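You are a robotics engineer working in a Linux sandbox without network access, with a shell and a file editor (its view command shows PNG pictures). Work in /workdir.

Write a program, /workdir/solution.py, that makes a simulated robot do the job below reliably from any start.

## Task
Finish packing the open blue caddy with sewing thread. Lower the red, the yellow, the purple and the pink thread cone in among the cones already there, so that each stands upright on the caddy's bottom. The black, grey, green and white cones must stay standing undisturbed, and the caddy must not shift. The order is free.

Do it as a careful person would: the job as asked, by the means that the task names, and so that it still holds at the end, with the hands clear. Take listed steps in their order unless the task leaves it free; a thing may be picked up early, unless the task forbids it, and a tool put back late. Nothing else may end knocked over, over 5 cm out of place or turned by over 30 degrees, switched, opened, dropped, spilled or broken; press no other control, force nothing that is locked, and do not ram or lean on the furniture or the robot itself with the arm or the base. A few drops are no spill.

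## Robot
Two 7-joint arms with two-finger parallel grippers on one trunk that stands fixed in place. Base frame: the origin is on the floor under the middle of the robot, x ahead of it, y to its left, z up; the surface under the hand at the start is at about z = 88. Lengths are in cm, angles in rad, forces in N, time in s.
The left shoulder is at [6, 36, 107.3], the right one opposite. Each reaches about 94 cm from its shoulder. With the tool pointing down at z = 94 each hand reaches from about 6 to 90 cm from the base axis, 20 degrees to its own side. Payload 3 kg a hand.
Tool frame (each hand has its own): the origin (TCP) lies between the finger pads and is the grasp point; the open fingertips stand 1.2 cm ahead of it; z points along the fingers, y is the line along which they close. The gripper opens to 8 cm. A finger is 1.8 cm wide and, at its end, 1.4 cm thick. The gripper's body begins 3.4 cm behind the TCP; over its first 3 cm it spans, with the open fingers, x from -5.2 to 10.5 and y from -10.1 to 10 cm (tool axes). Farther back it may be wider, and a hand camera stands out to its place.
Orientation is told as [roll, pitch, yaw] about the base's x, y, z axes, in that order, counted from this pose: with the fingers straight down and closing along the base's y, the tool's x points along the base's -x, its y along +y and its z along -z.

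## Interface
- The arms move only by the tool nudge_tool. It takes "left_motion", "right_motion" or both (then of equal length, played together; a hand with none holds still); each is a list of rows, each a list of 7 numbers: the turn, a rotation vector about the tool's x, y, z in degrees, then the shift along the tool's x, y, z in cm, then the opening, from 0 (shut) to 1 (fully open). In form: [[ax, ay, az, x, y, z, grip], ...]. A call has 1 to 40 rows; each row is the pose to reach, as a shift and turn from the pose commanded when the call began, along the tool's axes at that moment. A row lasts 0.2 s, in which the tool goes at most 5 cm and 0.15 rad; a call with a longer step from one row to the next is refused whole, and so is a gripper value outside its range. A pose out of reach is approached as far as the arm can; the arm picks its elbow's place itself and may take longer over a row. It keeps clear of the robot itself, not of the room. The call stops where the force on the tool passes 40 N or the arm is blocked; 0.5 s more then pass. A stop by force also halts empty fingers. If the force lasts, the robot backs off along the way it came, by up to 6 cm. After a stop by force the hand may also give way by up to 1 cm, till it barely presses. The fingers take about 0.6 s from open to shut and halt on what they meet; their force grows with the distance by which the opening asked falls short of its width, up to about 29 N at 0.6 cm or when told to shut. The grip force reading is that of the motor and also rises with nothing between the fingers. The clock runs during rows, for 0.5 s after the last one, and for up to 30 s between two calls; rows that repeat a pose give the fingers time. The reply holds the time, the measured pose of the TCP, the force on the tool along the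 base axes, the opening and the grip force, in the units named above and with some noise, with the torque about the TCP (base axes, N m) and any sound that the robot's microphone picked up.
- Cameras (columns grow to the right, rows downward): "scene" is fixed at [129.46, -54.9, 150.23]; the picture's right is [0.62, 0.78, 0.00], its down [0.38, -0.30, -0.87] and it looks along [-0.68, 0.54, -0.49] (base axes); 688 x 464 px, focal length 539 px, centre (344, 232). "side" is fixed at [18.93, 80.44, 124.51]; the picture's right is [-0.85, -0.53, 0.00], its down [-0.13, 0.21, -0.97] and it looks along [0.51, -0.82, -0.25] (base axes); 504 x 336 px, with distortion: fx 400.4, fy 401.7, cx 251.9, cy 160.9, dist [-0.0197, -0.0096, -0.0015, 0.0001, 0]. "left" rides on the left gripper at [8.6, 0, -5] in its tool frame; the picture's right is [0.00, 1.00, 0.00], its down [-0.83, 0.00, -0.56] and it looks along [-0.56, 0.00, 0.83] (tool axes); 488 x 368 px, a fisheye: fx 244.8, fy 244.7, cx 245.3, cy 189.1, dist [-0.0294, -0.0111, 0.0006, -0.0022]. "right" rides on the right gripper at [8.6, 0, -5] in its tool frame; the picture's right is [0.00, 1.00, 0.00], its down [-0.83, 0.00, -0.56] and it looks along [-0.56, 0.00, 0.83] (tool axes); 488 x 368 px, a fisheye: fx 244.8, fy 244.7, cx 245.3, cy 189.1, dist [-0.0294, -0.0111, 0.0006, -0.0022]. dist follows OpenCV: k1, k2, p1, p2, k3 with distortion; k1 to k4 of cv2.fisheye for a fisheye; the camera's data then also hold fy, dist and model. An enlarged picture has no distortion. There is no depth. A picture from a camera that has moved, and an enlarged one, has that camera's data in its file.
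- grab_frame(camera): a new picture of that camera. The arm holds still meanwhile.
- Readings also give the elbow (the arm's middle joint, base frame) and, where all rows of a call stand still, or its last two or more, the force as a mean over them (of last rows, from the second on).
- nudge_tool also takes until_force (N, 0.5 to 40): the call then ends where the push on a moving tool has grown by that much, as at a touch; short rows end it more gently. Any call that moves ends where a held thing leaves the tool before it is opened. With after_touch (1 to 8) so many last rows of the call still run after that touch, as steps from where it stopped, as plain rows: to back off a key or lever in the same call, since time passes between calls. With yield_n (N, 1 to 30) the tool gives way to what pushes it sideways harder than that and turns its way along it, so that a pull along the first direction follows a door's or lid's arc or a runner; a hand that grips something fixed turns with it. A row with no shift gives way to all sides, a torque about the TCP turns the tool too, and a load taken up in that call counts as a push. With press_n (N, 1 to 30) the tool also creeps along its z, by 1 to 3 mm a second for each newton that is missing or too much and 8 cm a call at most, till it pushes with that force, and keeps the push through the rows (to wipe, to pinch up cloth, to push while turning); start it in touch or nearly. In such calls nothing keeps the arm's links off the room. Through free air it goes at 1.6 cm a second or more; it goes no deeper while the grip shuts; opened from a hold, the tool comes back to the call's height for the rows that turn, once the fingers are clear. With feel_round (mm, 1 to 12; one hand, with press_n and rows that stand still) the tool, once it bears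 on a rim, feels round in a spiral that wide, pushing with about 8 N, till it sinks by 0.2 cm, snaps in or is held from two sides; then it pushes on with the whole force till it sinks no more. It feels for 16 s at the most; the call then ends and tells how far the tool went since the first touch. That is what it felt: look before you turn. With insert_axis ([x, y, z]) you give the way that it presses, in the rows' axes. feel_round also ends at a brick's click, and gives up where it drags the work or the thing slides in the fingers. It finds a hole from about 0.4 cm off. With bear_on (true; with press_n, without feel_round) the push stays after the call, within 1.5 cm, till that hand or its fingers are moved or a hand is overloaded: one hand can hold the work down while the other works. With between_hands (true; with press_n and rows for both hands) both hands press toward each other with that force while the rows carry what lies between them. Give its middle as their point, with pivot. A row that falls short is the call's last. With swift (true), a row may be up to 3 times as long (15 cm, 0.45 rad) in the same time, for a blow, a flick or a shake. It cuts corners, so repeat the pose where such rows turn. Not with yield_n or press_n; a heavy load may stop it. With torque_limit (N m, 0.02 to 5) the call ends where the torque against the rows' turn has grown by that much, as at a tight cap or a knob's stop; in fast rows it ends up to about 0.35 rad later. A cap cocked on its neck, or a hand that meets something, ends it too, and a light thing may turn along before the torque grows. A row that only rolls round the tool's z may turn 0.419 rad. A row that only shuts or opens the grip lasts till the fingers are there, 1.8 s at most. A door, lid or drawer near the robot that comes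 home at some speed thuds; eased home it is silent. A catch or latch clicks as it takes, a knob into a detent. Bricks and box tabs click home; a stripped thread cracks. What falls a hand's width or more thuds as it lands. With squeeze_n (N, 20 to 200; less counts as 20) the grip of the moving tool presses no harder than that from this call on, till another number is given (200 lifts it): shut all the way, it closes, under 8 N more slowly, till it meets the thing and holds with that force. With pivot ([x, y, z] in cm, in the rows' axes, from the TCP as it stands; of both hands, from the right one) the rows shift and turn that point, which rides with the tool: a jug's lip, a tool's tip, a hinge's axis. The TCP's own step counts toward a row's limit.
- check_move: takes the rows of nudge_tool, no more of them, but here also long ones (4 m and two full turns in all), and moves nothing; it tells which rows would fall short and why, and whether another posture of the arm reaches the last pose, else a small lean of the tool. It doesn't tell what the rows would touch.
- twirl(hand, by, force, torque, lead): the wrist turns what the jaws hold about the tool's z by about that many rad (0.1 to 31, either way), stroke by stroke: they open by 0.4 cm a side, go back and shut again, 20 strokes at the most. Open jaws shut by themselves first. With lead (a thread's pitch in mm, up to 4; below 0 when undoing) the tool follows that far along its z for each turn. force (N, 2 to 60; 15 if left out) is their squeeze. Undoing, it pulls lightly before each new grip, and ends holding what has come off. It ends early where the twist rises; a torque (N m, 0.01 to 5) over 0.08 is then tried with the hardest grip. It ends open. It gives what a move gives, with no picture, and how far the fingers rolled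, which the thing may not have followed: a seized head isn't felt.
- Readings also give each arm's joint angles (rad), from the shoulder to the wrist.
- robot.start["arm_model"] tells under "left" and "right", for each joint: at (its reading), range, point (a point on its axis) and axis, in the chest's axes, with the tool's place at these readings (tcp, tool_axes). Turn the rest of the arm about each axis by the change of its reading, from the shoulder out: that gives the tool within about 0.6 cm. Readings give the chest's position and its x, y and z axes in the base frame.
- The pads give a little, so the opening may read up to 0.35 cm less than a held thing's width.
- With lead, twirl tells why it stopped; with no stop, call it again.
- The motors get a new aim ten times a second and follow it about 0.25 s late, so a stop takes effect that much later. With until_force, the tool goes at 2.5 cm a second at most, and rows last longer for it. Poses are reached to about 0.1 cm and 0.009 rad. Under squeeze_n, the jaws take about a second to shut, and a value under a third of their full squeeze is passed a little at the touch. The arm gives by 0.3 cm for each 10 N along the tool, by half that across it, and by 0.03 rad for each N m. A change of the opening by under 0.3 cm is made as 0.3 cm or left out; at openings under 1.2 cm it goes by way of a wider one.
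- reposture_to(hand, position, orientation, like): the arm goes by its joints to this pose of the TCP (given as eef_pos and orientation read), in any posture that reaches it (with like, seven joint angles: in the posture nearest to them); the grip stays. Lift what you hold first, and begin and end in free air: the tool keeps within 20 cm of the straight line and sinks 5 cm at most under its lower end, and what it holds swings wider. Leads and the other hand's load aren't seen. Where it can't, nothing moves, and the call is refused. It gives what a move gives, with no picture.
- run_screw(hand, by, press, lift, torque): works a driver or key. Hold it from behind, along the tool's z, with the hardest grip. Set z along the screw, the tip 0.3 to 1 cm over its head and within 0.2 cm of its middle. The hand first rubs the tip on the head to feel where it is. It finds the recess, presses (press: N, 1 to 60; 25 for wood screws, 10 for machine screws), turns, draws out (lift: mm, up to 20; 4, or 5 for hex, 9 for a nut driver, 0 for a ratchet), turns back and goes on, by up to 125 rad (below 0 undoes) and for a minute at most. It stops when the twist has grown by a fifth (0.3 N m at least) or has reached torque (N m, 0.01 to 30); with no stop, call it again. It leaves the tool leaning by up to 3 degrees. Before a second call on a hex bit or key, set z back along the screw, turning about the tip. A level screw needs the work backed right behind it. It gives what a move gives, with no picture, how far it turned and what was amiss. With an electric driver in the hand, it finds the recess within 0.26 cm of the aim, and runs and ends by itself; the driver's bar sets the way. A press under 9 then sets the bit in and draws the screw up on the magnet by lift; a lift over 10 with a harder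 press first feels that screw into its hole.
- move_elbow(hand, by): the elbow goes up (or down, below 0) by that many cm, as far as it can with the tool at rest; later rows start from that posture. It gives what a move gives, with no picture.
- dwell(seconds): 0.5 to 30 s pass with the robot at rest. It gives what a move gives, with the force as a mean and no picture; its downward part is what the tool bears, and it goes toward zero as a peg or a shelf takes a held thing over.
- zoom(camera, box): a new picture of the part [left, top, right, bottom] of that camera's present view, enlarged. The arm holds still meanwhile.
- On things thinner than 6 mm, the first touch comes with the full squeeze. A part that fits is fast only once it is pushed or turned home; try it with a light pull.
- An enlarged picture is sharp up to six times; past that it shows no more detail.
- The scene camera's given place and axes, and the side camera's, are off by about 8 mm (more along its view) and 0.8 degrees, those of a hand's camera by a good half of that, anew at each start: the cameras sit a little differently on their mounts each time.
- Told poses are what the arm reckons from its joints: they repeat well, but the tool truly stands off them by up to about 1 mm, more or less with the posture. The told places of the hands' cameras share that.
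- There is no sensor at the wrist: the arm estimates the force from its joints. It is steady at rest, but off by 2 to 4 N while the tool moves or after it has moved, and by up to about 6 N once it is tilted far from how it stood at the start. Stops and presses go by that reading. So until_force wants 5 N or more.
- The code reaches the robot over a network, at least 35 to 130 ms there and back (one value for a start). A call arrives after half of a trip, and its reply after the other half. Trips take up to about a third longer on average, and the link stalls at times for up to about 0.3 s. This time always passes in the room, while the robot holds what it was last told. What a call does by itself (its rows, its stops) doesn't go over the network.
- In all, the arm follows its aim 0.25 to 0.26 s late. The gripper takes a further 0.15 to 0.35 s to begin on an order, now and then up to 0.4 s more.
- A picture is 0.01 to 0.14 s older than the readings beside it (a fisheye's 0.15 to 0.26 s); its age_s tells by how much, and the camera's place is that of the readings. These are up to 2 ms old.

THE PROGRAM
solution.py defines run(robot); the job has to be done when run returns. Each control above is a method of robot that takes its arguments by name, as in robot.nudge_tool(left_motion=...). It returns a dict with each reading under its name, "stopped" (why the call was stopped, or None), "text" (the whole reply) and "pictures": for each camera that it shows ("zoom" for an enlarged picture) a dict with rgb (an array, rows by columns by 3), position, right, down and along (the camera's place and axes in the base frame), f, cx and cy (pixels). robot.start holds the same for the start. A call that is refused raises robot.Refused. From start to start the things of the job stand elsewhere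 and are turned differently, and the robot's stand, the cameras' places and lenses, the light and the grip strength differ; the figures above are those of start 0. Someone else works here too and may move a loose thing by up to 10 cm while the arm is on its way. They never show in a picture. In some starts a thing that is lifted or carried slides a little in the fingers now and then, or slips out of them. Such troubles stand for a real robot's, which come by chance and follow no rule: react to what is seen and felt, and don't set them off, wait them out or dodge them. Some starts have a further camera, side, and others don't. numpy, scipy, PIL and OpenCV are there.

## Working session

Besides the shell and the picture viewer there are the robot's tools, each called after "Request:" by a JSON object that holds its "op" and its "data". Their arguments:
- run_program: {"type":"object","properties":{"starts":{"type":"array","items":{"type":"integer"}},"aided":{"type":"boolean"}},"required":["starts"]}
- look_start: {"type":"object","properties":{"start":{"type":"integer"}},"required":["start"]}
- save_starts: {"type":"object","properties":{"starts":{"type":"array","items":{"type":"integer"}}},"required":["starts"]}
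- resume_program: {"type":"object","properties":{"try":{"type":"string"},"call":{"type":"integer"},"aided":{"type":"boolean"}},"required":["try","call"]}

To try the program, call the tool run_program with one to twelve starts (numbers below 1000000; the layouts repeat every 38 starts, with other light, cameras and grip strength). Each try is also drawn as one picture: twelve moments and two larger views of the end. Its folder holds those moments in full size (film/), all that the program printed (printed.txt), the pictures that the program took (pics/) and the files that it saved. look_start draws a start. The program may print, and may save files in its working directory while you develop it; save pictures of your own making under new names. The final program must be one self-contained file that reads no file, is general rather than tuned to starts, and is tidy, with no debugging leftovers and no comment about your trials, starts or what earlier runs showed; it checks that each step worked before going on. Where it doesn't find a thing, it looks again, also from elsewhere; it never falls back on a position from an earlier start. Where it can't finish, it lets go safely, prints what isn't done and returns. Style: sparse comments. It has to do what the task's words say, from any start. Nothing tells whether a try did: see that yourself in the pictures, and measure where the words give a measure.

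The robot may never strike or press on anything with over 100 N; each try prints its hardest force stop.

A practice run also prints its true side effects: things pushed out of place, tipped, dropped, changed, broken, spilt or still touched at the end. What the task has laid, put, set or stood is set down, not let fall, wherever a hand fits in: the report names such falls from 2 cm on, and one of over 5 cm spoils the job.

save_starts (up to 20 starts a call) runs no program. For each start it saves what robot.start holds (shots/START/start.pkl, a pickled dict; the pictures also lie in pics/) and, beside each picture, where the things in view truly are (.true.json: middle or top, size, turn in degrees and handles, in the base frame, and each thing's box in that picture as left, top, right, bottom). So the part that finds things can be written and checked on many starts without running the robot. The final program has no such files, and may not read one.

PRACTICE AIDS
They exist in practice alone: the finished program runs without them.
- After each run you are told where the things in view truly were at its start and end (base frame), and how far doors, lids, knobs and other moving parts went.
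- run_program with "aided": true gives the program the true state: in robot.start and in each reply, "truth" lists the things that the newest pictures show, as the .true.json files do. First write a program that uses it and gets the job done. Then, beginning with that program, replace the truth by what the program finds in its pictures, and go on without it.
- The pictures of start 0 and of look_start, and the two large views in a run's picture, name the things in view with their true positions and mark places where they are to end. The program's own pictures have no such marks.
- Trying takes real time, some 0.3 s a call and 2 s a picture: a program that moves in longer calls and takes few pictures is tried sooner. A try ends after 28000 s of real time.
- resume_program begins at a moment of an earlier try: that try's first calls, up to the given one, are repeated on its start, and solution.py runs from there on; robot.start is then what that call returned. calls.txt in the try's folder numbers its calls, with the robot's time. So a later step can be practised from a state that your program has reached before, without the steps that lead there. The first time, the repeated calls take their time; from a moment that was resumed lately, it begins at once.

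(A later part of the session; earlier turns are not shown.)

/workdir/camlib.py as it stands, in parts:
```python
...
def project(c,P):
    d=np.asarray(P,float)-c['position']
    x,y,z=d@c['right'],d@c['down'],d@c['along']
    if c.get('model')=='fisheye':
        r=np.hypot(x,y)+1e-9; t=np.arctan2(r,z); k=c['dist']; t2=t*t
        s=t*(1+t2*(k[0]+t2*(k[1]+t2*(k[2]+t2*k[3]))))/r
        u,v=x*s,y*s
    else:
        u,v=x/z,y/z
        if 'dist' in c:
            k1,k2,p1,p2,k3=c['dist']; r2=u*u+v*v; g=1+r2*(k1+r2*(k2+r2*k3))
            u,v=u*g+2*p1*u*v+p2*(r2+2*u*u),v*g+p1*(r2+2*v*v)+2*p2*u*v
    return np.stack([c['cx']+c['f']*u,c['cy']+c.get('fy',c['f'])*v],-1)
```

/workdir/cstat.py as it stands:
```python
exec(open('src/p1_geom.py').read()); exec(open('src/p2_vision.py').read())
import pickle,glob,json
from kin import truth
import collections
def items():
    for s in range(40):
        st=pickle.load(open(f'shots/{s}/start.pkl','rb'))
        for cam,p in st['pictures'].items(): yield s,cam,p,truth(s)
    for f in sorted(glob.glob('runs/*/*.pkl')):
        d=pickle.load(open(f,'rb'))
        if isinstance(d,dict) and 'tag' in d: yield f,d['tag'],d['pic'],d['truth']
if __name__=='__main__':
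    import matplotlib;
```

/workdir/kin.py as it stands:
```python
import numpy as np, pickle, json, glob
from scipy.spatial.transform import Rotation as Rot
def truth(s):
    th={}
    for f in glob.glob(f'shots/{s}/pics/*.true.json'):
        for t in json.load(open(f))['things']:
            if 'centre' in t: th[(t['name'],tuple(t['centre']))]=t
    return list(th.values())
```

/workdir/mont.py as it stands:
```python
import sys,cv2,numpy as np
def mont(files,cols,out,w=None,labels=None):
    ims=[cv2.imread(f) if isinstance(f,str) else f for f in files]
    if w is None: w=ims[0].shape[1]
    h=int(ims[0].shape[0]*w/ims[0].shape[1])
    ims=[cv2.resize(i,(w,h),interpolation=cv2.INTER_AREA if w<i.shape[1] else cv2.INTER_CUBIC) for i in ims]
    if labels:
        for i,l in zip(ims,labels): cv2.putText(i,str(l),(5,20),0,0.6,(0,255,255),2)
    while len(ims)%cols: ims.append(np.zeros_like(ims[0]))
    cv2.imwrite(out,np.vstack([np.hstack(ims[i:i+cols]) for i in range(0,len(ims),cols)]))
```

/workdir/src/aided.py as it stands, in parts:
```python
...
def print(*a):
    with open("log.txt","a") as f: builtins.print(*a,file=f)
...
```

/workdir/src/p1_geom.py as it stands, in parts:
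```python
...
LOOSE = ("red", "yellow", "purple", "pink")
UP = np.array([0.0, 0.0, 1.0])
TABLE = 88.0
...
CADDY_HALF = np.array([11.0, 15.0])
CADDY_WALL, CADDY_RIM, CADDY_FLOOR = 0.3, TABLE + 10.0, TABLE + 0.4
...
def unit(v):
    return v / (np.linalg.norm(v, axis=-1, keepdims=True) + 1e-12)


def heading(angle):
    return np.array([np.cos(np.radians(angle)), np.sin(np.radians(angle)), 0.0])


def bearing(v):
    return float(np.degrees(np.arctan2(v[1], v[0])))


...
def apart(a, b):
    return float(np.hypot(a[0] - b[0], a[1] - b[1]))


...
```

View /workdir/v/m.png

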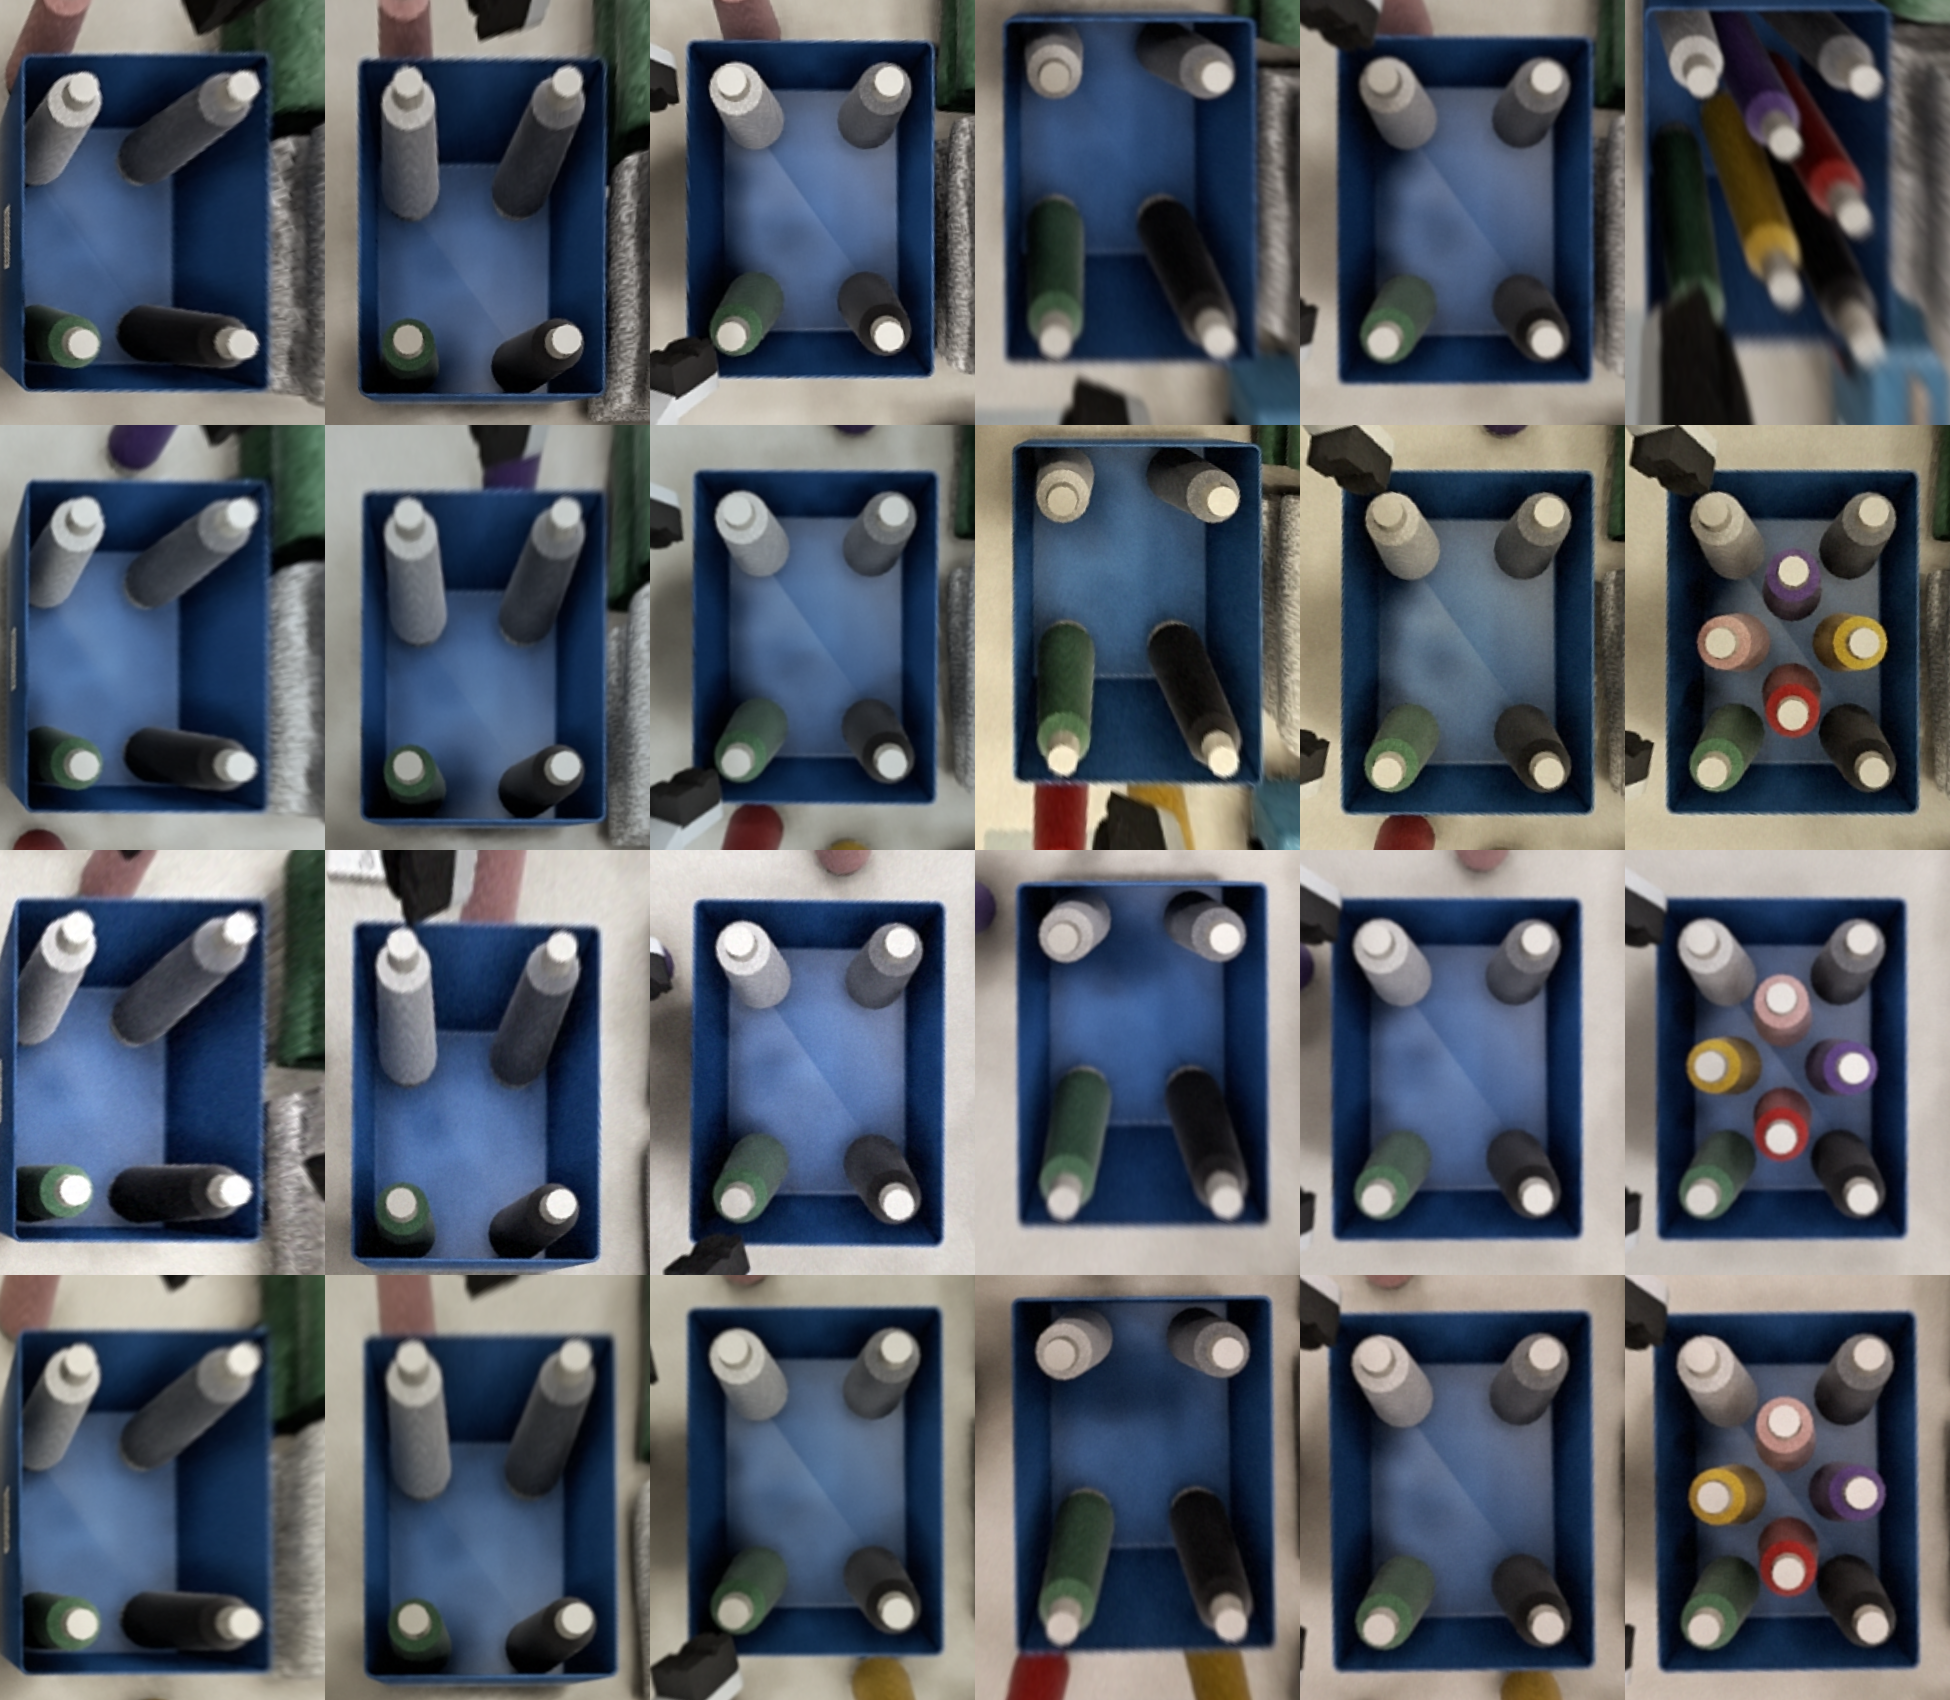

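```bash
cd /workdir && cat > src/p2_vision.py <<'E'


# ---------------------------------------------------------------- vision

def rings(profile, step):
    return np.array([radius * heading(angle) + z * UP for radius, z in profile for angle in range(0, 360, step)])


def lattice(xs, ys, zs):
    return np.stack(np.meshgrid(xs, ys, zs, indexing="ij"), axis=-1)


# Hue, its tolerance, least and most saturation.
COLOURS = {"red": (1, 14, 0.40, 1.0), "pink": (0, 20, 0.12, 0.42), "yellow": (44, 11, 0.35, 1.0),
           "purple": (266, 22, 0.17, 1.0), "blue": (216, 14, 0.38, 1.0)}

# A convex shape in its own axes: points that span it, and points well within it.
Shape = namedtuple("Shape", "hull filling")
THREAD = Shape(rings([(3.0, 0.8), (3.3, 1.3), (2.24, 10.0), (1.33, 10.55)], 5),
               rings([(2.5, 2.0), (2.2, 5.0), (1.9, 8.5)], 60))
BOX = Shape(lattice([-1, 1], [-1, 1], [0, 1]).reshape(-1, 3) * [*CADDY_HALF, CADDY_RIM - TABLE],
            lattice([-0.9, 0, 0.9], [-0.9, -0.3, 0.3, 0.9], [0.1, 0.9]).reshape(-1, 3) * [*CADDY_HALF, CADDY_RIM - TABLE])

# The ways a thing may have moved: shifts along, then turns about, the base axes.
STANDING, ON_COUNTER, ANYHOW = [0, 1], [0, 1, 5], [0, 1, 2, 3, 4, 5]

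Sighting = namedtuple("Sighting", "origin axes match")
Edges = namedtuple("Edges", "points pixels normals share")


class View:
    """One picture; the mount corrects its camera's told place (a shift, then a turn, in the camera's axes)."""

    def __init__(self, picture, mount=(0.0,) * 6):
        self.picture = picture
        self.focal = np.array([picture["f"], picture.get("fy", picture["f"])])
        self.middle = np.array([picture["cx"], picture["cy"]])
        self.dist = np.r_[picture.get("dist", []), np.zeros(4)][:4]
        self.fisheye = picture.get("model") == "fisheye"
        self.remount(mount)
        self.rgb = np.asarray(picture["rgb"], np.float32)
        self.rgb = self.rgb / self.counter_tint()
        self.hsv = cv2.cvtColor(cv2.GaussianBlur(self.rgb, (0, 0), 0.8), cv2.COLOR_RGB2HSV)
        self.masks = {}

    def remount(self, mount):
        told = np.column_stack([self.picture[name] for name in ("right", "down", "along")])
        self.position = self.picture["position"] + told @ mount[:3]
        self.axes = told @ Rotation.from_rotvec(mount[3:], degrees=True).as_matrix()

    def project(self, points):
        local = (points - self.position) @ self.axes
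        flat, depth = local[..., :2], local[..., 2:]
        if self.fisheye:
            radius = np.linalg.norm(flat, axis=-1, keepdims=True) + 1e-9
            angle = np.minimum(np.arctan2(radius, depth), 1.5)
            flat = flat / radius * angle * np.polyval([*self.dist[::-1], 1], angle ** 2)
        else:
            flat = flat / np.maximum(depth, 1.0)
            flat = flat * np.polyval([*self.dist[1::-1], 1], np.minimum((flat ** 2).sum(-1, keepdims=True), 1))
        return self.middle + self.focal * flat

    @staticmethod
    def sample(image, pixels):
        """The image's values at a two-dimensional array of pixels, NaN outside it."""
        return cv2.remap(image, pixels.astype(np.float32), None, cv2.INTER_LINEAR,
                         borderMode=cv2.BORDER_CONSTANT, borderValue=(np.nan,) * 4)

    def counter_tint(self):
        seen = self.sample(self.rgb, self.project(lattice(range(45, 100), range(-65, 65), [TABLE])[:, :, 0]))
        pale = seen[(seen.min(axis=2) > 0.6 * seen.max(axis=2)) & (seen.min(axis=2) > 60)]
        return np.median(pale / pale.mean(axis=1, keepdims=True), axis=0) if len(pale) > 50 else np.float32(1)

    def mask(self, colour):
        if colour not in self.masks:
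            hue, tolerance, least, most = COLOURS[colour]
            h, s, v = cv2.split(self.hsv)
            inside = (np.abs((h - hue + 180) % 360 - 180) < tolerance) & (s > least) & (s <= most) & (v > 14)
            self.masks[colour] = cv2.medianBlur(inside.astype(np.uint8), 5).astype(np.float32)
        return self.masks[colour]

    def outline(self, hull, count=120):
        """Points round a convex body's outline, their pixels and the outward normals there."""
        rays = hull - self.position
        toward = unit(unit(rays).mean(axis=0))
        flat = rays @ np.linalg.svd(toward[None])[2][1:].T / np.maximum(rays @ toward, 0.1)[:, None]
        loop = cv2.convexHull((1000 * flat).astype(np.float32), returnPoints=False).ravel()
        loop = np.r_[loop, loop[0]]
        run = np.r_[0, np.cumsum(np.linalg.norm(np.diff(flat[loop], axis=0), axis=1))]
        stations = (np.arange(count) + 0.5) / count * run[-1]
        points = np.column_stack([np.interp(stations, run, values) for values in hull[loop].T])
        pixels = self.project(points)
        normals = unit((np.roll(pixels, -1, axis=0) - np.roll(pixels, 1, axis=0))[:, ::-1] * [1, -1])
        return points, pixels, normals * np.sign(((pixels - pixels.mean(axis=0)) * normals).sum())

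    def edges(self, shape, colour, origin, axes, reach):
        """Where the colour ends, looked for within reach (pixels) of the shape's outline."""
        points, pixels, normals = self.outline(origin + shape.hull @ axes.T)
        offsets = np.arange(-reach - 4, reach + 5)
        profiles = self.sample(self.mask(colour), pixels[:, None] + offsets[:, None] * normals[:, None])
        in_view = np.isfinite(profiles[:, reach:reach + 9]).all(axis=1)
        step = ndimage.correlate1d(profiles, np.r_[np.ones(4), 0, -np.ones(4)] / 4, axis=1)[:, 4:-4]
        step = np.nan_to_num(step) - 0.2 * np.abs(offsets[4:-4]) / reach
        pixels = pixels + offsets[4:-4][step.argmax(axis=1), None] * normals
        # The edge lies where the colour is half way between that within and that without.
        across = self.sample(self.rgb, pixels[:, None] + np.arange(-4, 4.1, 0.5)[:, None] * normals[:, None])
        within, without = across[:, :3].mean(axis=1), across[:, -3:].mean(axis=1)
        contrast = ((within - without) ** 2).sum(axis=1)
        part = np.einsum("nkc,nc->nk", across[:, 3:-3] - without[:, None], within - without) / (contrast[:, None] + 1)
        pixels = pixels + 0.5 * (np.clip(part, 0, 1) - 0.5).sum(axis=1, keepdims=True) * normals
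        good = (step.max(axis=1) > 0.5) & (contrast > 150)
        share = good.sum() / max(in_view.sum(), 0.4 * len(good))
        return Edges((points[good] - origin) @ axes, pixels[good], normals[good], share)

    def misfit(self, edges, origin, axes):
        return ((self.project(origin + edges.points @ axes.T) - edges.pixels) * edges.normals).sum(axis=1)

    def filled(self, shape, colour, origins, axes):
        """How much of the shape shows the colour, for each of the origins."""
        values = self.sample(self.mask(colour), self.project(origins[:, None] + shape.filling @ axes.T))
        return np.nansum(values, axis=1) / np.maximum(np.isfinite(values).sum(axis=1), 0.5 * len(shape.filling))


def displaced(origin, axes, freedom, values):
    change = np.zeros(6)
    change[freedom] = values
    return origin + change[:3], Rotation.from_rotvec(change[3:], degrees=True).as_matrix() @ axes


def fit(view, shape, colour, origin, axes, freedom, doubt=2.0):
    """Move a shape, known to within doubt cm, till its outline lies on the colour's edges."""
    first = doubt * view.focal[0] / np.linalg.norm(origin + axes @ shape.filling.mean(axis=0) - view.position)
    for reach in np.geomspace(np.clip(first, 4, 45), 3, 5).round().astype(int):
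        edges = view.edges(shape, colour, origin, axes, reach)
        if len(edges.points) < 12:
            return Sighting(origin, axes, 0.0)

        def residuals(values):
            return np.r_[view.misfit(edges, *displaced(origin, axes, freedom, values)), 0.3 * values]

        solution = least_squares(residuals, np.zeros(len(freedom)), loss="cauchy", f_scale=reach / 4, max_nfev=12)
        origin, axes = displaced(origin, axes, freedom, solution.x)
    close = np.mean(np.abs(view.misfit(edges, origin, axes)) < 2)
    filled = view.filled(shape, colour, origin[None], axes)[0]
    return Sighting(origin, axes, float(close * edges.share * min(1, filled / 0.65)))


def search(view, shape, colour, height, turns, freedom):
    """The best match for a shape anywhere on the counter, tried with each of the given axes."""
    size = np.ptp(shape.hull, axis=0).min()
    spacing = size / 8
    places = lattice(np.arange(30, 116, spacing), np.arange(-80, 81, spacing), [height]).reshape(-1, 3)
    filled = np.array([view.filled(shape, colour, places, axes) for axes in turns])
    best = Sighting(places[0], turns[0], 0.0)
    for _ in range(3):
        turn = filled.max(axis=1).argmax()
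        peak = filled[turn].argmax()
        if filled[turn, peak] < 0.45:
            break
        near = np.linalg.norm(places - places[peak], axis=1) < size
        start = places[near & (filled[turn] > 0.93 * filled[turn, peak])].mean(axis=0)
        best = max(best, fit(view, shape, colour, start, turns[turn], freedom, size / 4), key=lambda seen: seen.match)
        filled[:, near] = 0
    return best
E
cat > tv1.py <<'E'
from cstat import *
import time,sys
np.set_printoptions(precision=2,suppress=True)
def turn(a): return Rotation.from_euler('z',a,degrees=True).as_matrix()
for run in sorted(glob.glob('runs/00[67]*')):
    print(run)
    for f in sorted(glob.glob(run+'/*survey.pkl'))+sorted(glob.glob(run+'/*calib.pkl'))[:1]:
        d=pickle.load(open(f,'rb')); t0=time.time(); v=View(d['pic']); out=[]
        T=d['truth']; C=np.array([t['centre'] for t in T if t['name']=='thread cone'])
        c=[t for t in T if t['name']=='room caddy' and 'top' in t][0]['top']
        s=search(v,BOX,'blue',TABLE,[turn(a) for a in range(0,180,15)],ON_COUNTER)
        out.append(f'box m{s.match:.2f} {(s.origin-c)[:2]} {bearing(s.axes[:,0]):.1f}')
        for col in LOOSE:
            s=search(v,THREAD,col,TABLE,[np.eye(3)],STANDING)
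            e=np.linalg.norm((C-s.origin)[:,:2],axis=1).min()
            out.append(f'{col} m{s.match:.2f} e{e:.1f}' if s.match else f'{col} -')
        print('  ',d['hand'][0],' | '.join(out),f'{time.time()-t0:.1f}s')
E
python3 tv1.py
```

```text
runs/006_start2
   l box m0.27 [1.97 1.53] 164.2 | red m0.67 e0.6 | yellow m0.88 e0.1 | purple m1.03 e1.3 | pink m0.46 e1.5 1.0s
   r box m0.45 [-0.03  0.6 ] 1.2 | red m0.33 e0.3 | yellow m1.08 e0.7 | purple m0.82 e0.3 | pink m0.84 e0.6 0.9s
   l box m0.45 [ 0.9  -0.21] 0.2 | red - | yellow m0.96 e1.1 | purple m0.87 e0.9 | pink m0.45 e1.1 0.8s
runs/006_start6
   l box m0.24 [2.3  2.42] 24.3 | red m0.79 e0.4 | yellow m0.87 e0.9 | purple - | pink m0.89 e4.9 0.9s
   r box m0.28 [6.47 8.13] 92.9 | red m1.04 e1.6 | yellow m1.00 e2.5 | purple m0.86 e0.8 | pink m0.86 e1.5 0.9s
   l box m0.44 [4.   3.52] 89.7 | red m0.66 e0.5 | yellow m0.88 e1.3 | purple m0.87 e0.8 | pink m0.61 e1.7 0.9s
runs/007_start11
   l box m0.70 [-0.42 -0.09] 179.6 | red m0.80 e0.6 | yellow m0.93 e1.1 | purple m0.96 e0.8 | pink m0.51 e2.0 0.7s
   r box m0.20 [ 4.12 -1.35] 154.0 | red m1.05 e1.1 | yellow m0.52 e12.5 | purple m0.83 e0.3 | pink m0.82 e0.6 0.7s
   l box m0.57 [0.45 0.24] -0.5 | red m0.82 e0.3 | yellow m0.86 e0.4 | purple m0.84 e0.6 | pink m0.87 e1.2 0.7s
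runs/007_start13
   l box m0.23 [-3.71 -1.62] 19.6 | red m0.70 e0.7 | yellow m0.91 e0.8 | purple m1.08 e0.8 | pink m0.74 e13.3 0.7s
   r box m0.43 [ 4.78 -3.55] 92.5 | red - | yellow m0.99 e1.4 | purple m0.83 e0.9 | pink m0.88 e0.8 0.6s
   l box m0.62 [ 0.07 -0.53] -0.1 | red - | yellow m0.90 e2.0 | purple m0.86 e0.4 | pink m0.22 e1.8 0.5s
runs/007_start27
   l box m0.28 [ 5.76 -2.38] 29.8 | red m0.84 e0.3 | yellow m0.93 e0.3 | purple m1.06 e0.4 | pink m0.73 e3.1 0.7s
   r box m0.35 [ 0.8  -1.86] 15.1 | red m0.41 e4.2 | yellow m0.39 e6.0 | purple m0.83 e0.8 | pink m0.89 e1.2 0.7s
   l box m0.60 [ 0.42 -0.64] 0.1 | red m0.85 e0.6 | yellow m0.84 e0.7 | purple m0.86 e0.4 | pink m0.88 e0.5 0.7s
runs/007_start28
   l box m0.23 [3.08 3.93] 29.5 | red m0.78 e0.2 | yellow m0.88 e0.3 | purple m0.68 e4.4 | pink m0.55 e2.2 0.7s
   r box m0.28 [4.7  1.27] 151.8 | red m0.47 e4.1 | yellow m0.64 e4.9 | purple m0.87 e1.2 | pink m0.80 e1.8 0.7s
   l box m0.45 [ 1.16 -0.5 ] 0.6 | red m0.71 e0.6 | yellow m0.85 e0.8 | purple m0.74 e0.9 | pink - 0.6s
```

```bash
cd /workdir && cat > draw.py <<'E'
from cstat import *
from mont import mont
np.set_printoptions(precision=2,suppress=True,linewidth=200)
def turn(a): return Rotation.from_euler('z',a,degrees=True).as_matrix()
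COL=dict(red=(0,0,255),yellow=(0,255,255),purple=(255,0,160),pink=(200,160,255),blue=(255,120,0))
def masks(v):
    im=(np.clip(v.rgb,0,255)[...,::-1].mean(2,keepdims=True)*np.ones(3)*.5).astype(np.uint8)
    for c,b in COL.items(): im[v.mask(c)>0]=b
    return im
def pic(v,k=1): return cv2.resize(np.clip(v.rgb,0,255)[...,::-1].astype(np.uint8),None,fx=k,fy=k,interpolation=cv2.INTER_CUBIC)
def over(im,v,shape,col,s,k=1):
    _,px,_=v.outline(s.origin+shape.hull@s.axes.T)
    cv2.polylines(im,[np.round(((px+.5)*k-.5)*16).astype(np.int32)],True,(0,255,0),1,cv2.LINE_AA,4)
    for p in v.edges(shape,col,s.origin,s.axes,3).pixels: cv2.circle(im,tuple(np.round((p+.5)*k-.5).astype(int).tolist()),1,(255,255,0),-1)
    return im
def load(f): return pickle.load(open(sorted(glob.glob(f))[0],'rb'))
E
cat > /tmp/r.py <<'E'
import sys; sys.path.insert(0,'/workdir')
from draw import *
ims=[]
for f in ['006_start6/001','006_start6/002','007_start13/001','007_start28/002','007_start28/032','007_start13/032','007_start11/019','007_start28/025']:
    v=View(load('runs/'+f+'*.pkl')['pic']); ims+=[pic(v),masks(v)]
mont(ims,4,'v/m.png')
E
python3 /tmp/r.py
```

```text
(no output)
```

View /workdir/v/m.png

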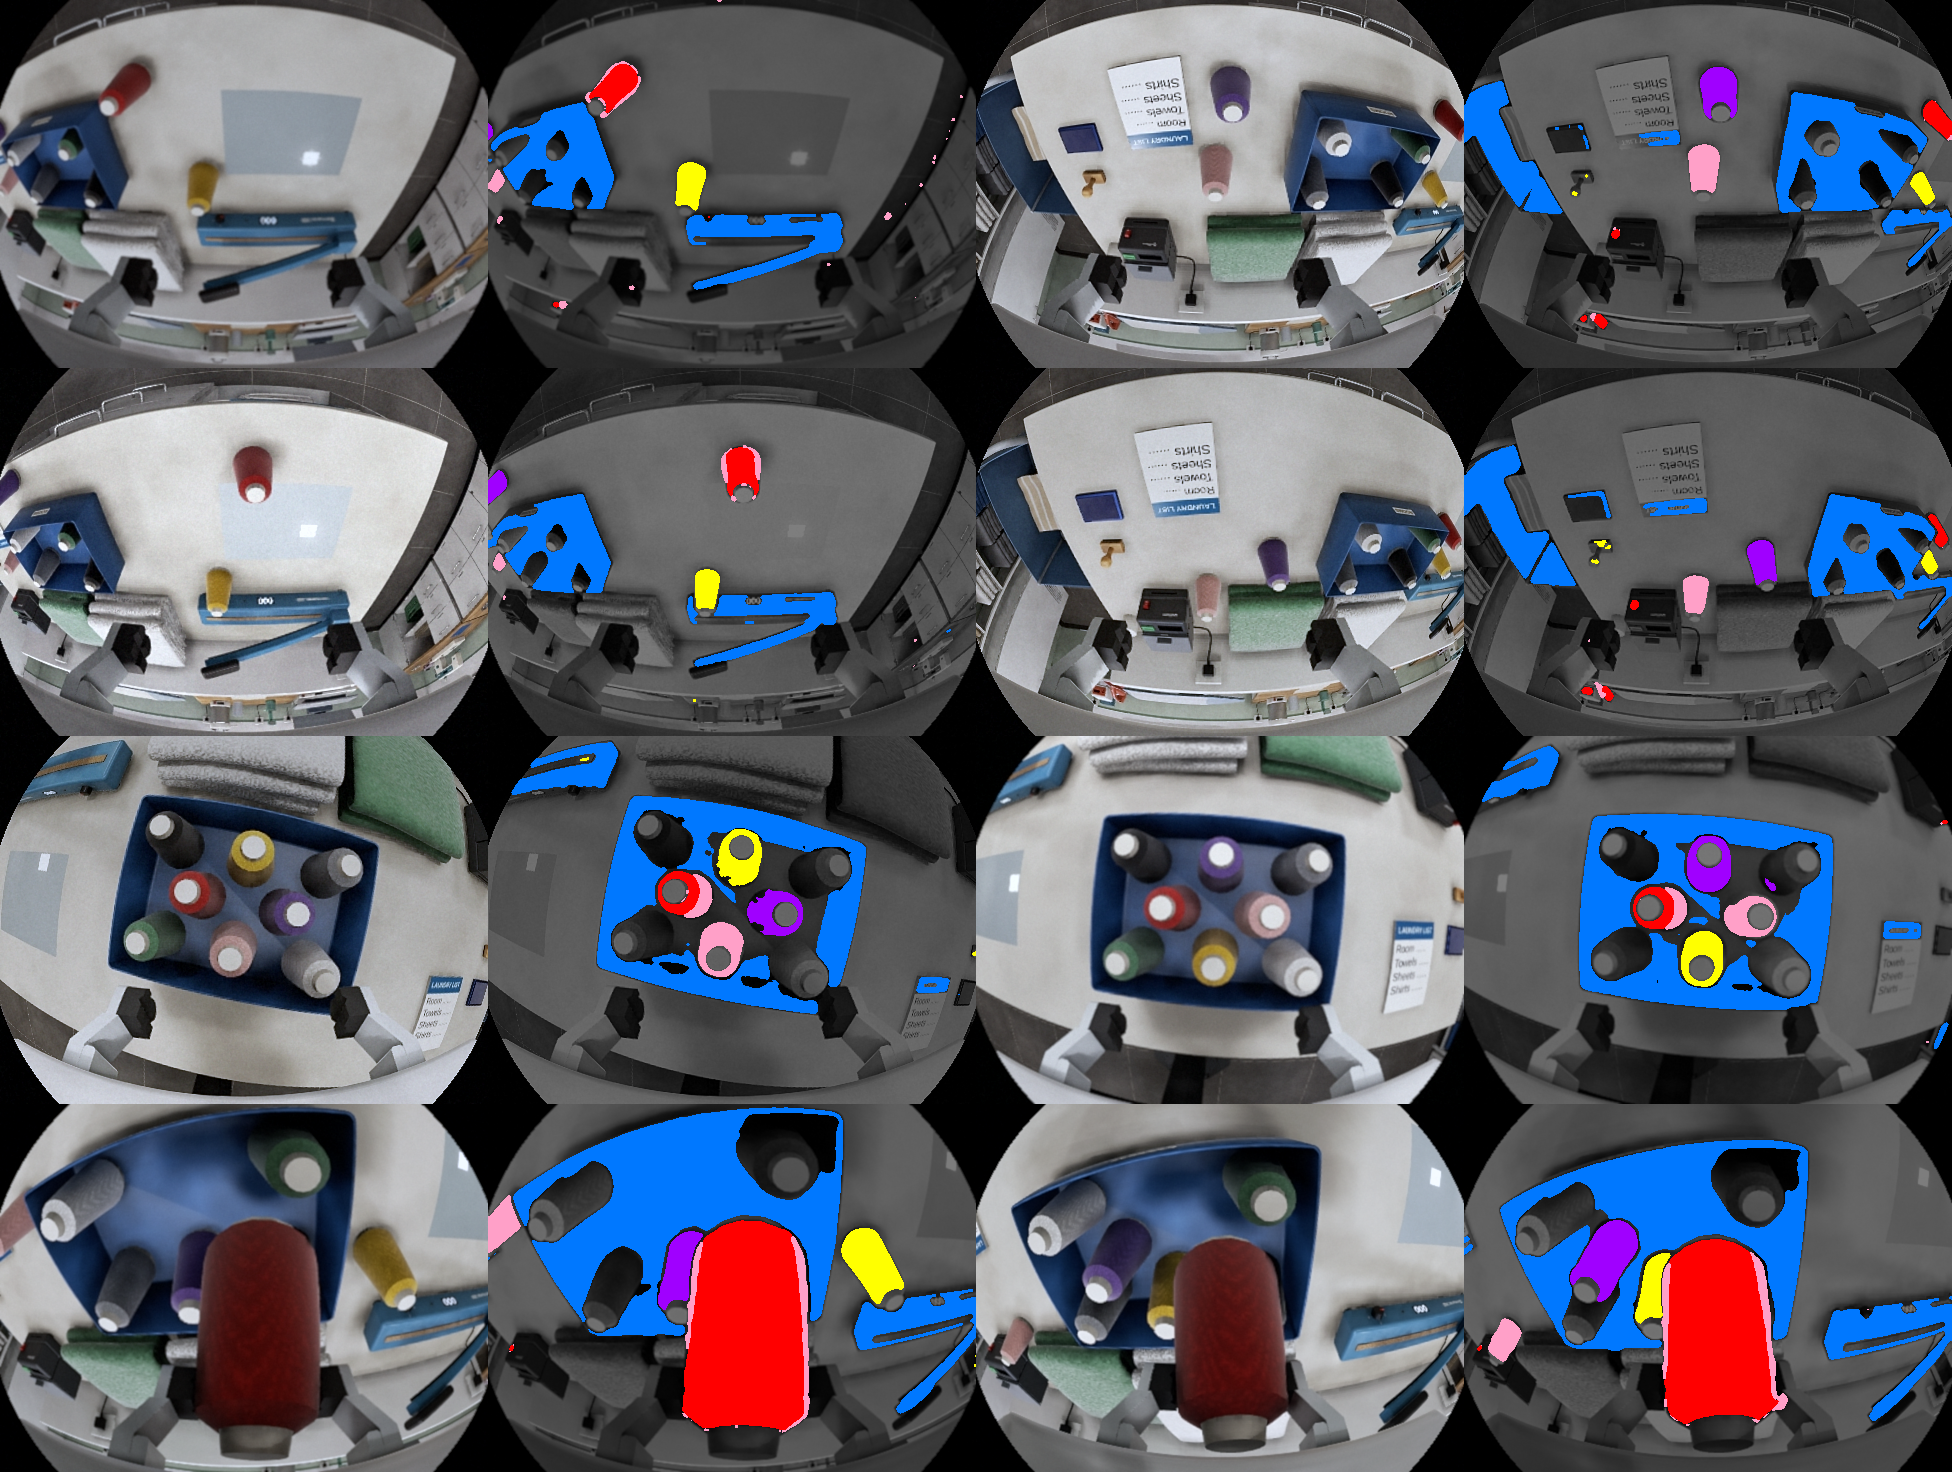

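```bash
cd /workdir && python3 - <<'E'
s=open('src/p2_vision.py').read()
s=s.replace('''# Hue, its tolerance, least and most saturation.
COLOURS = {"red": (1, 14, 0.40, 1.0), "pink": (0, 20, 0.12, 0.42), "yellow": (44, 11, 0.35, 1.0),
           "purple": (266, 22, 0.17, 1.0), "blue": (216, 14, 0.38, 1.0)}
''','''# Hue, its tolerance and the least saturation. Red and pink differ only in the saturation that they reach.
COLOURS = {"red": (0, 20, 0.12), "pink": (0, 20, 0.12), "yellow": (44, 11, 0.3), "purple": (266, 22, 0.17),
           "blue": (216, 14, 0.36)}
DEEP_RED = 0.43
''')
a=s.index('    def mask(self'); b=s.index('    def outline')
s=s[:a]+'''    def mask(self, colour):
        if colour not in self.masks:
            hue, tolerance, least = COLOURS[colour]
            h, s, v = cv2.split(self.hsv)
            inside = (np.abs((h - hue + 180) % 360 - 180) < tolerance) & (s > least) & (v > 14)
            if colour in ("red", "pink"):
                deep = ndimage.binary_opening(inside & (s > DEEP_RED) & (v > 30), iterations=1)
                from_deep = cv2.distanceTransform((~deep).astype(np.uint8), cv2.DIST_L2, 3)
                inside &= from_deep < 20 if colour == "red" else from_deep > 5
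            inside = cv2.medianBlur(inside.astype(np.uint8), 5)
            self.masks[colour] = ndimage.binary_fill_holes(inside).astype(np.float32)
        return self.masks[colour]

'''+s[b:]
a=s.index('def search(')
s=s[:a]+'''def search(view, shape, colour, height, turns, freedom):
    """Sightings of a shape anywhere on the counter, tried with each of the given axes; the best comes first."""
    size = np.ptp(shape.hull, axis=0)[0]
    places = lattice(np.arange(30, 116, size / 8), np.arange(-80, 81, size / 8), [height]).reshape(-1, 3)
    found = []
    for axes in turns:
        filled = view.filled(shape, colour, places, axes)
        for _ in range(3):
            if filled.max() < 0.45:
                break
            near = np.linalg.norm(places - places[filled.argmax()], axis=1) < 1.2 * size
            start = places[near & (filled > 0.93 * filled.max())].mean(axis=0)
            found.append(fit(view, shape, colour, start, axes, freedom, size / 3))
            filled[near] = 0
    return sorted(found, key=lambda seen: -seen.match)
'''
s=s.replace("share = good.sum() / max(in_view.sum(), 0.4 * len(good))","share = (good & in_view).sum() / max(in_view.sum(), 0.4 * len(good))")
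open('src/p2_vision.py','w').write(s)
E
cat > tv1.py <<'E'
from draw import *
import time,sys
def one(v,T,label):
    t0=time.time(); out=[]
    C=np.array([t['centre'] for t in T if t['name']=='thread cone'])
    c=[t for t in T if t['name']=='room caddy' and 'top' in t][0]['top']
    S=search(v,BOX,'blue',TABLE,[turn(a) for a in range(0,180,30)],ON_COUNTER)
    out.append(f'box m{S[0].match:.2f} e{apart(S[0].origin,c):.1f} {(bearing(S[0].axes[:,0])+90)%180-90:.0f}' if S else 'box -')
    for col in LOOSE:
        S=search(v,THREAD,col,TABLE,[np.eye(3)],STANDING)
        out.append(f'{col} m{S[0].match:.2f} e{np.linalg.norm((C-S[0].origin)[:,:2],axis=1).min():.1f}' if S else f'{col} -')
    print('  ',label,' | '.join(out),f'{time.time()-t0:.1f}s')
for run in sorted(glob.glob('runs/00[67]*')):
    print(run)
    for f in sorted(glob.glob(run+'/*survey.pkl')):
        d=pickle.load(open(f,'rb')); one(View(d['pic']),d['truth'],d['hand'][0])
    s=int(run.split('start')[1]); st=pickle.load(open(f'shots/{s}/start.pkl','rb'))
    one(View(st['pictures']['scene']),truth(s),'s')
E
python3 tv1.py
```

```text
runs/006_start2
   l box m0.83 e0.6 0 | red m0.94 e0.6 | yellow m0.90 e0.1 | purple m1.00 e1.3 | pink m0.46 e1.4 1.1s
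   r box m0.65 e0.7 -0 | red m0.35 e0.4 | yellow m1.00 e0.7 | purple m0.82 e0.3 | pink m0.84 e0.6 1.3sTraceback (most recent call last):
  File "/workdir/tv1.py", line 18, in <module>
    one(View(st['pictures']['scene']),truth(s),'s')
    ~~~^^^^^^^^^^^^^^^^^^^^^^^^^^^^^^^^^^^^^^^^^^^^
  File "/workdir/tv1.py", line 6, in one
    c=[t for t in T if t['name']=='room caddy' and 'top' in t][0]['top']
      ~~~~~~~~~~~~~~~~~~~~~~~~~~~~~~~~~~~~~~~~~~~~~~~~~~~~~~~~^^^
IndexError: list index out of range
```

```bash
cd /workdir && python3 - <<'E'
s=open('tv1.py').read()
s=s.replace("c=[t for t in T if t['name']=='room caddy' and 'top' in t][0]['top']","c=C[C[:,2]>94].mean(0)")
s=s[:s.index("for run in")]+'''for run in sorted(glob.glob('runs/00[67]*')):
    for f in sorted(glob.glob(run+'/*survey.pkl')):
        d=pickle.load(open(f,'rb')); one(View(d['pic']),truth(int(run.split('start')[1])),run[9:]+d['hand'][0])
for s in range(40):
    st=pickle.load(open(f'shots/{s}/start.pkl','rb'))
    one(View(st['pictures']['scene']),truth(s),s)
'''
open('tv1.py','w').write(s)
E
python3 tv1.py
```

```text
   start2l box m0.83 e0.6 0 | red m0.94 e0.6 | yellow m0.90 e0.1 | purple m1.00 e1.3 | pink m0.46 e1.4 0.9s
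   start2r box m0.65 e0.7 -0 | red m0.35 e0.4 | yellow m1.00 e0.7 | purple m0.82 e0.3 | pink m0.84 e0.6 1.1s
   start6l box m0.44 e0.7 3 | red m0.88 e0.5 | yellow m0.88 e0.9 | purple - | pink m0.80 e4.9 0.9s
   start6r box m0.46 e0.4 0 | red m1.00 e1.7 | yellow m1.00 e2.5 | purple m0.86 e0.8 | pink m0.86 e1.5 1.1s
   start11l box m0.72 e0.4 -0 | red m0.87 e0.7 | yellow m0.95 e1.1 | purple m0.90 e0.8 | pink m0.44 e2.0 0.9s
   start11r box m0.57 e1.1 -1 | red m1.00 e1.0 | yellow m0.53 e12.5 | purple m0.83 e0.3 | pink m0.82 e0.6 1.1s
   start13l box m0.75 e1.2 0 | red m0.88 e0.7 | yellow m0.93 e0.8 | purple m1.00 e0.7 | pink m0.67 e13.3 1.0s
   start13r box m0.75 e0.9 -1 | red - | yellow m0.99 e1.4 | purple m0.83 e0.9 | pink m0.88 e0.8 0.9s
   start27l box m0.87 e0.8 1 | red m0.89 e0.3 | yellow m0.93 e0.3 | purple m1.00 e0.4 | pink m0.74 e3.3 0.9s
   start27r box m0.78 e0.4 0 | red m0.52 e4.0 | yellow m0.40 e6.0 | purple m0.83 e0.8 | pink m0.89 e1.2 1.0s
   start28l box m0.53 e0.6 -0 | red m0.88 e0.2 | yellow m0.88 e0.4 | purple m0.69 e4.4 | pink m0.55 e2.4 1.0s
   start28r box m0.58 e0.8 1 | red m0.57 e2.9 | yellow m0.64 e4.9 | purple m0.87 e1.2 | pink m0.80 e1.8 1.2s
   0 box m0.51 e2.5 -0 | red m0.52 e18.5 | yellow m0.90 e3.5 | purple m0.63 e1.6 | pink m0.74 e1.0 0.9s
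   1 box m0.38 e1.4 -2 | red m0.42 e4.7 | yellow m1.00 e4.7 | purple m0.88 e1.3 | pink m0.91 e2.4 0.8s
   2 box m0.45 e0.5 1 | red m0.91 e0.6 | yellow m0.92 e1.5 | purple m0.88 e0.5 | pink m0.75 e0.4 0.9s
   3 box m0.88 e0.7 1 | red m0.85 e0.6 | yellow m0.86 e1.2 | purple m0.81 e0.8 | pink m0.73 e0.9 0.6s
   4 box m0.57 e2.1 -2 | red m0.91 e2.1 | yellow m0.89 e2.4 | purple m0.92 e3.3 | pink m0.89 e4.3 0.9s
   5 box m0.75 e3.2 0 | red m0.88 e2.4 | yellow m0.88 e2.0 | purple m0.92 e4.4 | pink m0.87 e3.7 0.9s
   6 box m0.96 e0.7 1 | red m0.68 e0.2 | yellow m0.93 e0.3 | purple m0.87 e0.4 | pink m0.77 e0.6 0.7s
   7 box m0.71 e3.7 -0 | red m0.89 e3.2 | yellow m0.92 e3.5 | purple m0.19 e3.8 | pink m0.45 e3.8 0.8s
   8 box m0.90 e2.8 -0 | red m0.83 e3.3 | yellow m0.88 e2.7 | purple m0.86 e3.3 | pink m0.95 e1.8 1.0s
   9 box m0.89 e3.3 -0 | red m0.88 e3.2 | yellow m0.84 e2.9 | purple m0.23 e5.7 | pink m0.88 e3.7 0.8s
   10 box m0.97 e0.8 0 | red m0.91 e1.1 | yellow m0.93 e1.3 | purple m0.86 e1.2 | pink m0.84 e1.5 0.7s
   11 box m0.49 e1.9 -1 | red m0.60 e12.7 | yellow m0.63 e2.8 | purple m0.58 e9.8 | pink m0.78 e1.6 0.9s
   12 box m0.68 e0.5 1 | red m0.91 e1.2 | yellow m0.91 e0.7 | purple m0.88 e0.8 | pink m0.67 e0.4 0.9s
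   13 box m0.89 e2.4 0 | red m0.91 e2.6 | yellow m0.93 e2.4 | purple m0.86 e1.8 | pink m0.77 e1.8 0.7s
   14 box m0.69 e1.0 -1 | red m0.88 e0.4 | yellow m0.86 e0.4 | purple m0.36 e8.7 | pink m0.95 e1.3 0.9s
   15 box m0.80 e1.0 -1 | red m0.88 e1.4 | yellow m0.83 e1.4 | purple m0.69 e1.7 | pink m0.97 e1.5 0.8s
   16 box m0.96 e1.0 1 | red m0.93 e0.8 | yellow m0.57 e0.7 | purple m0.87 e0.6 | pink m0.81 e0.7 0.6s
   17 box m0.94 e2.4 0 | red m0.93 e2.5 | yellow m0.90 e2.2 | purple m0.87 e2.1 | pink m0.80 e1.8 0.7s
   18 box m0.49 e1.9 0 | red m0.88 e2.0 | yellow m0.85 e2.1 | purple m0.71 e1.6 | pink m0.82 e2.0 0.7s
   19 box m0.89 e1.9 0 | red m0.26 e1.1 | yellow m0.97 e2.0 | purple m0.90 e1.5 | pink m0.93 e0.9 0.7s
   20 box m0.77 e1.3 -2 | red m0.90 e2.1 | yellow m1.00 e1.9 | purple m0.85 e1.0 | pink m0.12 e2.5 0.8s
   21 box m0.76 e5.2 1 | red m0.94 e6.2 | yellow m0.31 e5.5 | purple m0.84 e3.9 | pink m0.95 e3.0 0.6s
   22 box m0.83 e1.7 0 | red m0.85 e0.9 | yellow m0.85 e0.8 | purple m0.18 e1.4 | pink m0.65 e6.7 0.7s
   23 box m0.55 e2.0 -1 | red m0.54 e1.9 | yellow m0.68 e4.0 | purple m0.75 e2.4 | pink m0.77 e2.3 0.6s
   24 box m0.79 e0.8 -0 | red m0.90 e1.0 | yellow m0.87 e0.9 | purple m0.92 e1.4 | pink m0.25 e9.5 0.6s
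   25 box m0.95 e1.1 1 | red m0.89 e0.3 | yellow m0.88 e0.3 | purple m0.92 e1.0 | pink m0.88 e1.0 0.8s
   26 box m1.00 e1.5 0 | red m0.86 e0.5 | yellow m0.84 e0.9 | purple m0.83 e2.0 | pink m0.87 e1.8 0.7s
   27 box m0.92 e0.2 -0 | red m0.88 e0.2 | yellow m0.87 e0.3 | purple m0.86 e0.4 | pink m0.94 e1.0 0.8s
   28 box m0.76 e0.8 1 | red m0.44 e2.7 | yellow m0.87 e1.2 | purple m0.84 e1.0 | pink m0.75 e0.8 0.6s
   29 box m0.83 e3.2 -2 | red m0.91 e3.7 | yellow m0.91 e3.8 | purple m0.82 e2.7 | pink m0.81 e2.5 0.6s
   30 box m0.67 e0.6 0 | red m0.89 e0.4 | yellow m0.87 e0.4 | purple m0.92 e0.3 | pink m0.75 e0.8 0.9s
   31 box m0.72 e0.7 -1 | red m0.88 e0.7 | yellow m0.91 e1.4 | purple m0.79 e0.6 | pink m0.78 e0.4 0.7s
   32 box m0.51 e0.2 0 | red m0.87 e0.5 | yellow m0.84 e0.2 | purple m0.65 e1.9 | pink m0.30 e6.5 0.7s
   33 box m0.68 e2.8 2 | red m0.88 e2.5 | yellow m0.86 e2.4 | purple m0.46 e3.4 | pink m1.00 e5.3 0.9s
   34 box m0.84 e1.8 -0 | red m0.85 e1.5 | yellow m0.87 e1.0 | purple m0.91 e2.0 | pink m0.89 e1.6 0.9s
   35 box m0.51 e3.6 1 | red m0.84 e4.3 | yellow m0.89 e4.2 | purple m0.79 e3.8 | pink m0.85 e1.9 1.0s
   36 box m0.56 e88.0 -89 | red m0.88 e2.1 | yellow m0.86 e2.2 | purple m0.67 e2.2 | pink m0.90 e4.6 0.8s
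   37 box m0.72 e1.3 0 | red m0.91 e0.9 | yellow m0.88 e0.8 | purple m0.62 e1.0 | pink m0.79 e1.0 0.7s
   38 box m0.82 e3.4 -0 | red m0.88 e2.4 | yellow m0.91 e3.3 | purple m0.93 e3.8 | pink m0.67 e8.2 0.9s
   39 box m0.42 e0.8 1 | red m0.69 e1.3 | yellow m0.93 e2.5 | purple m0.86 e0.7 | pink m0.80 e0.6 0.7s
```

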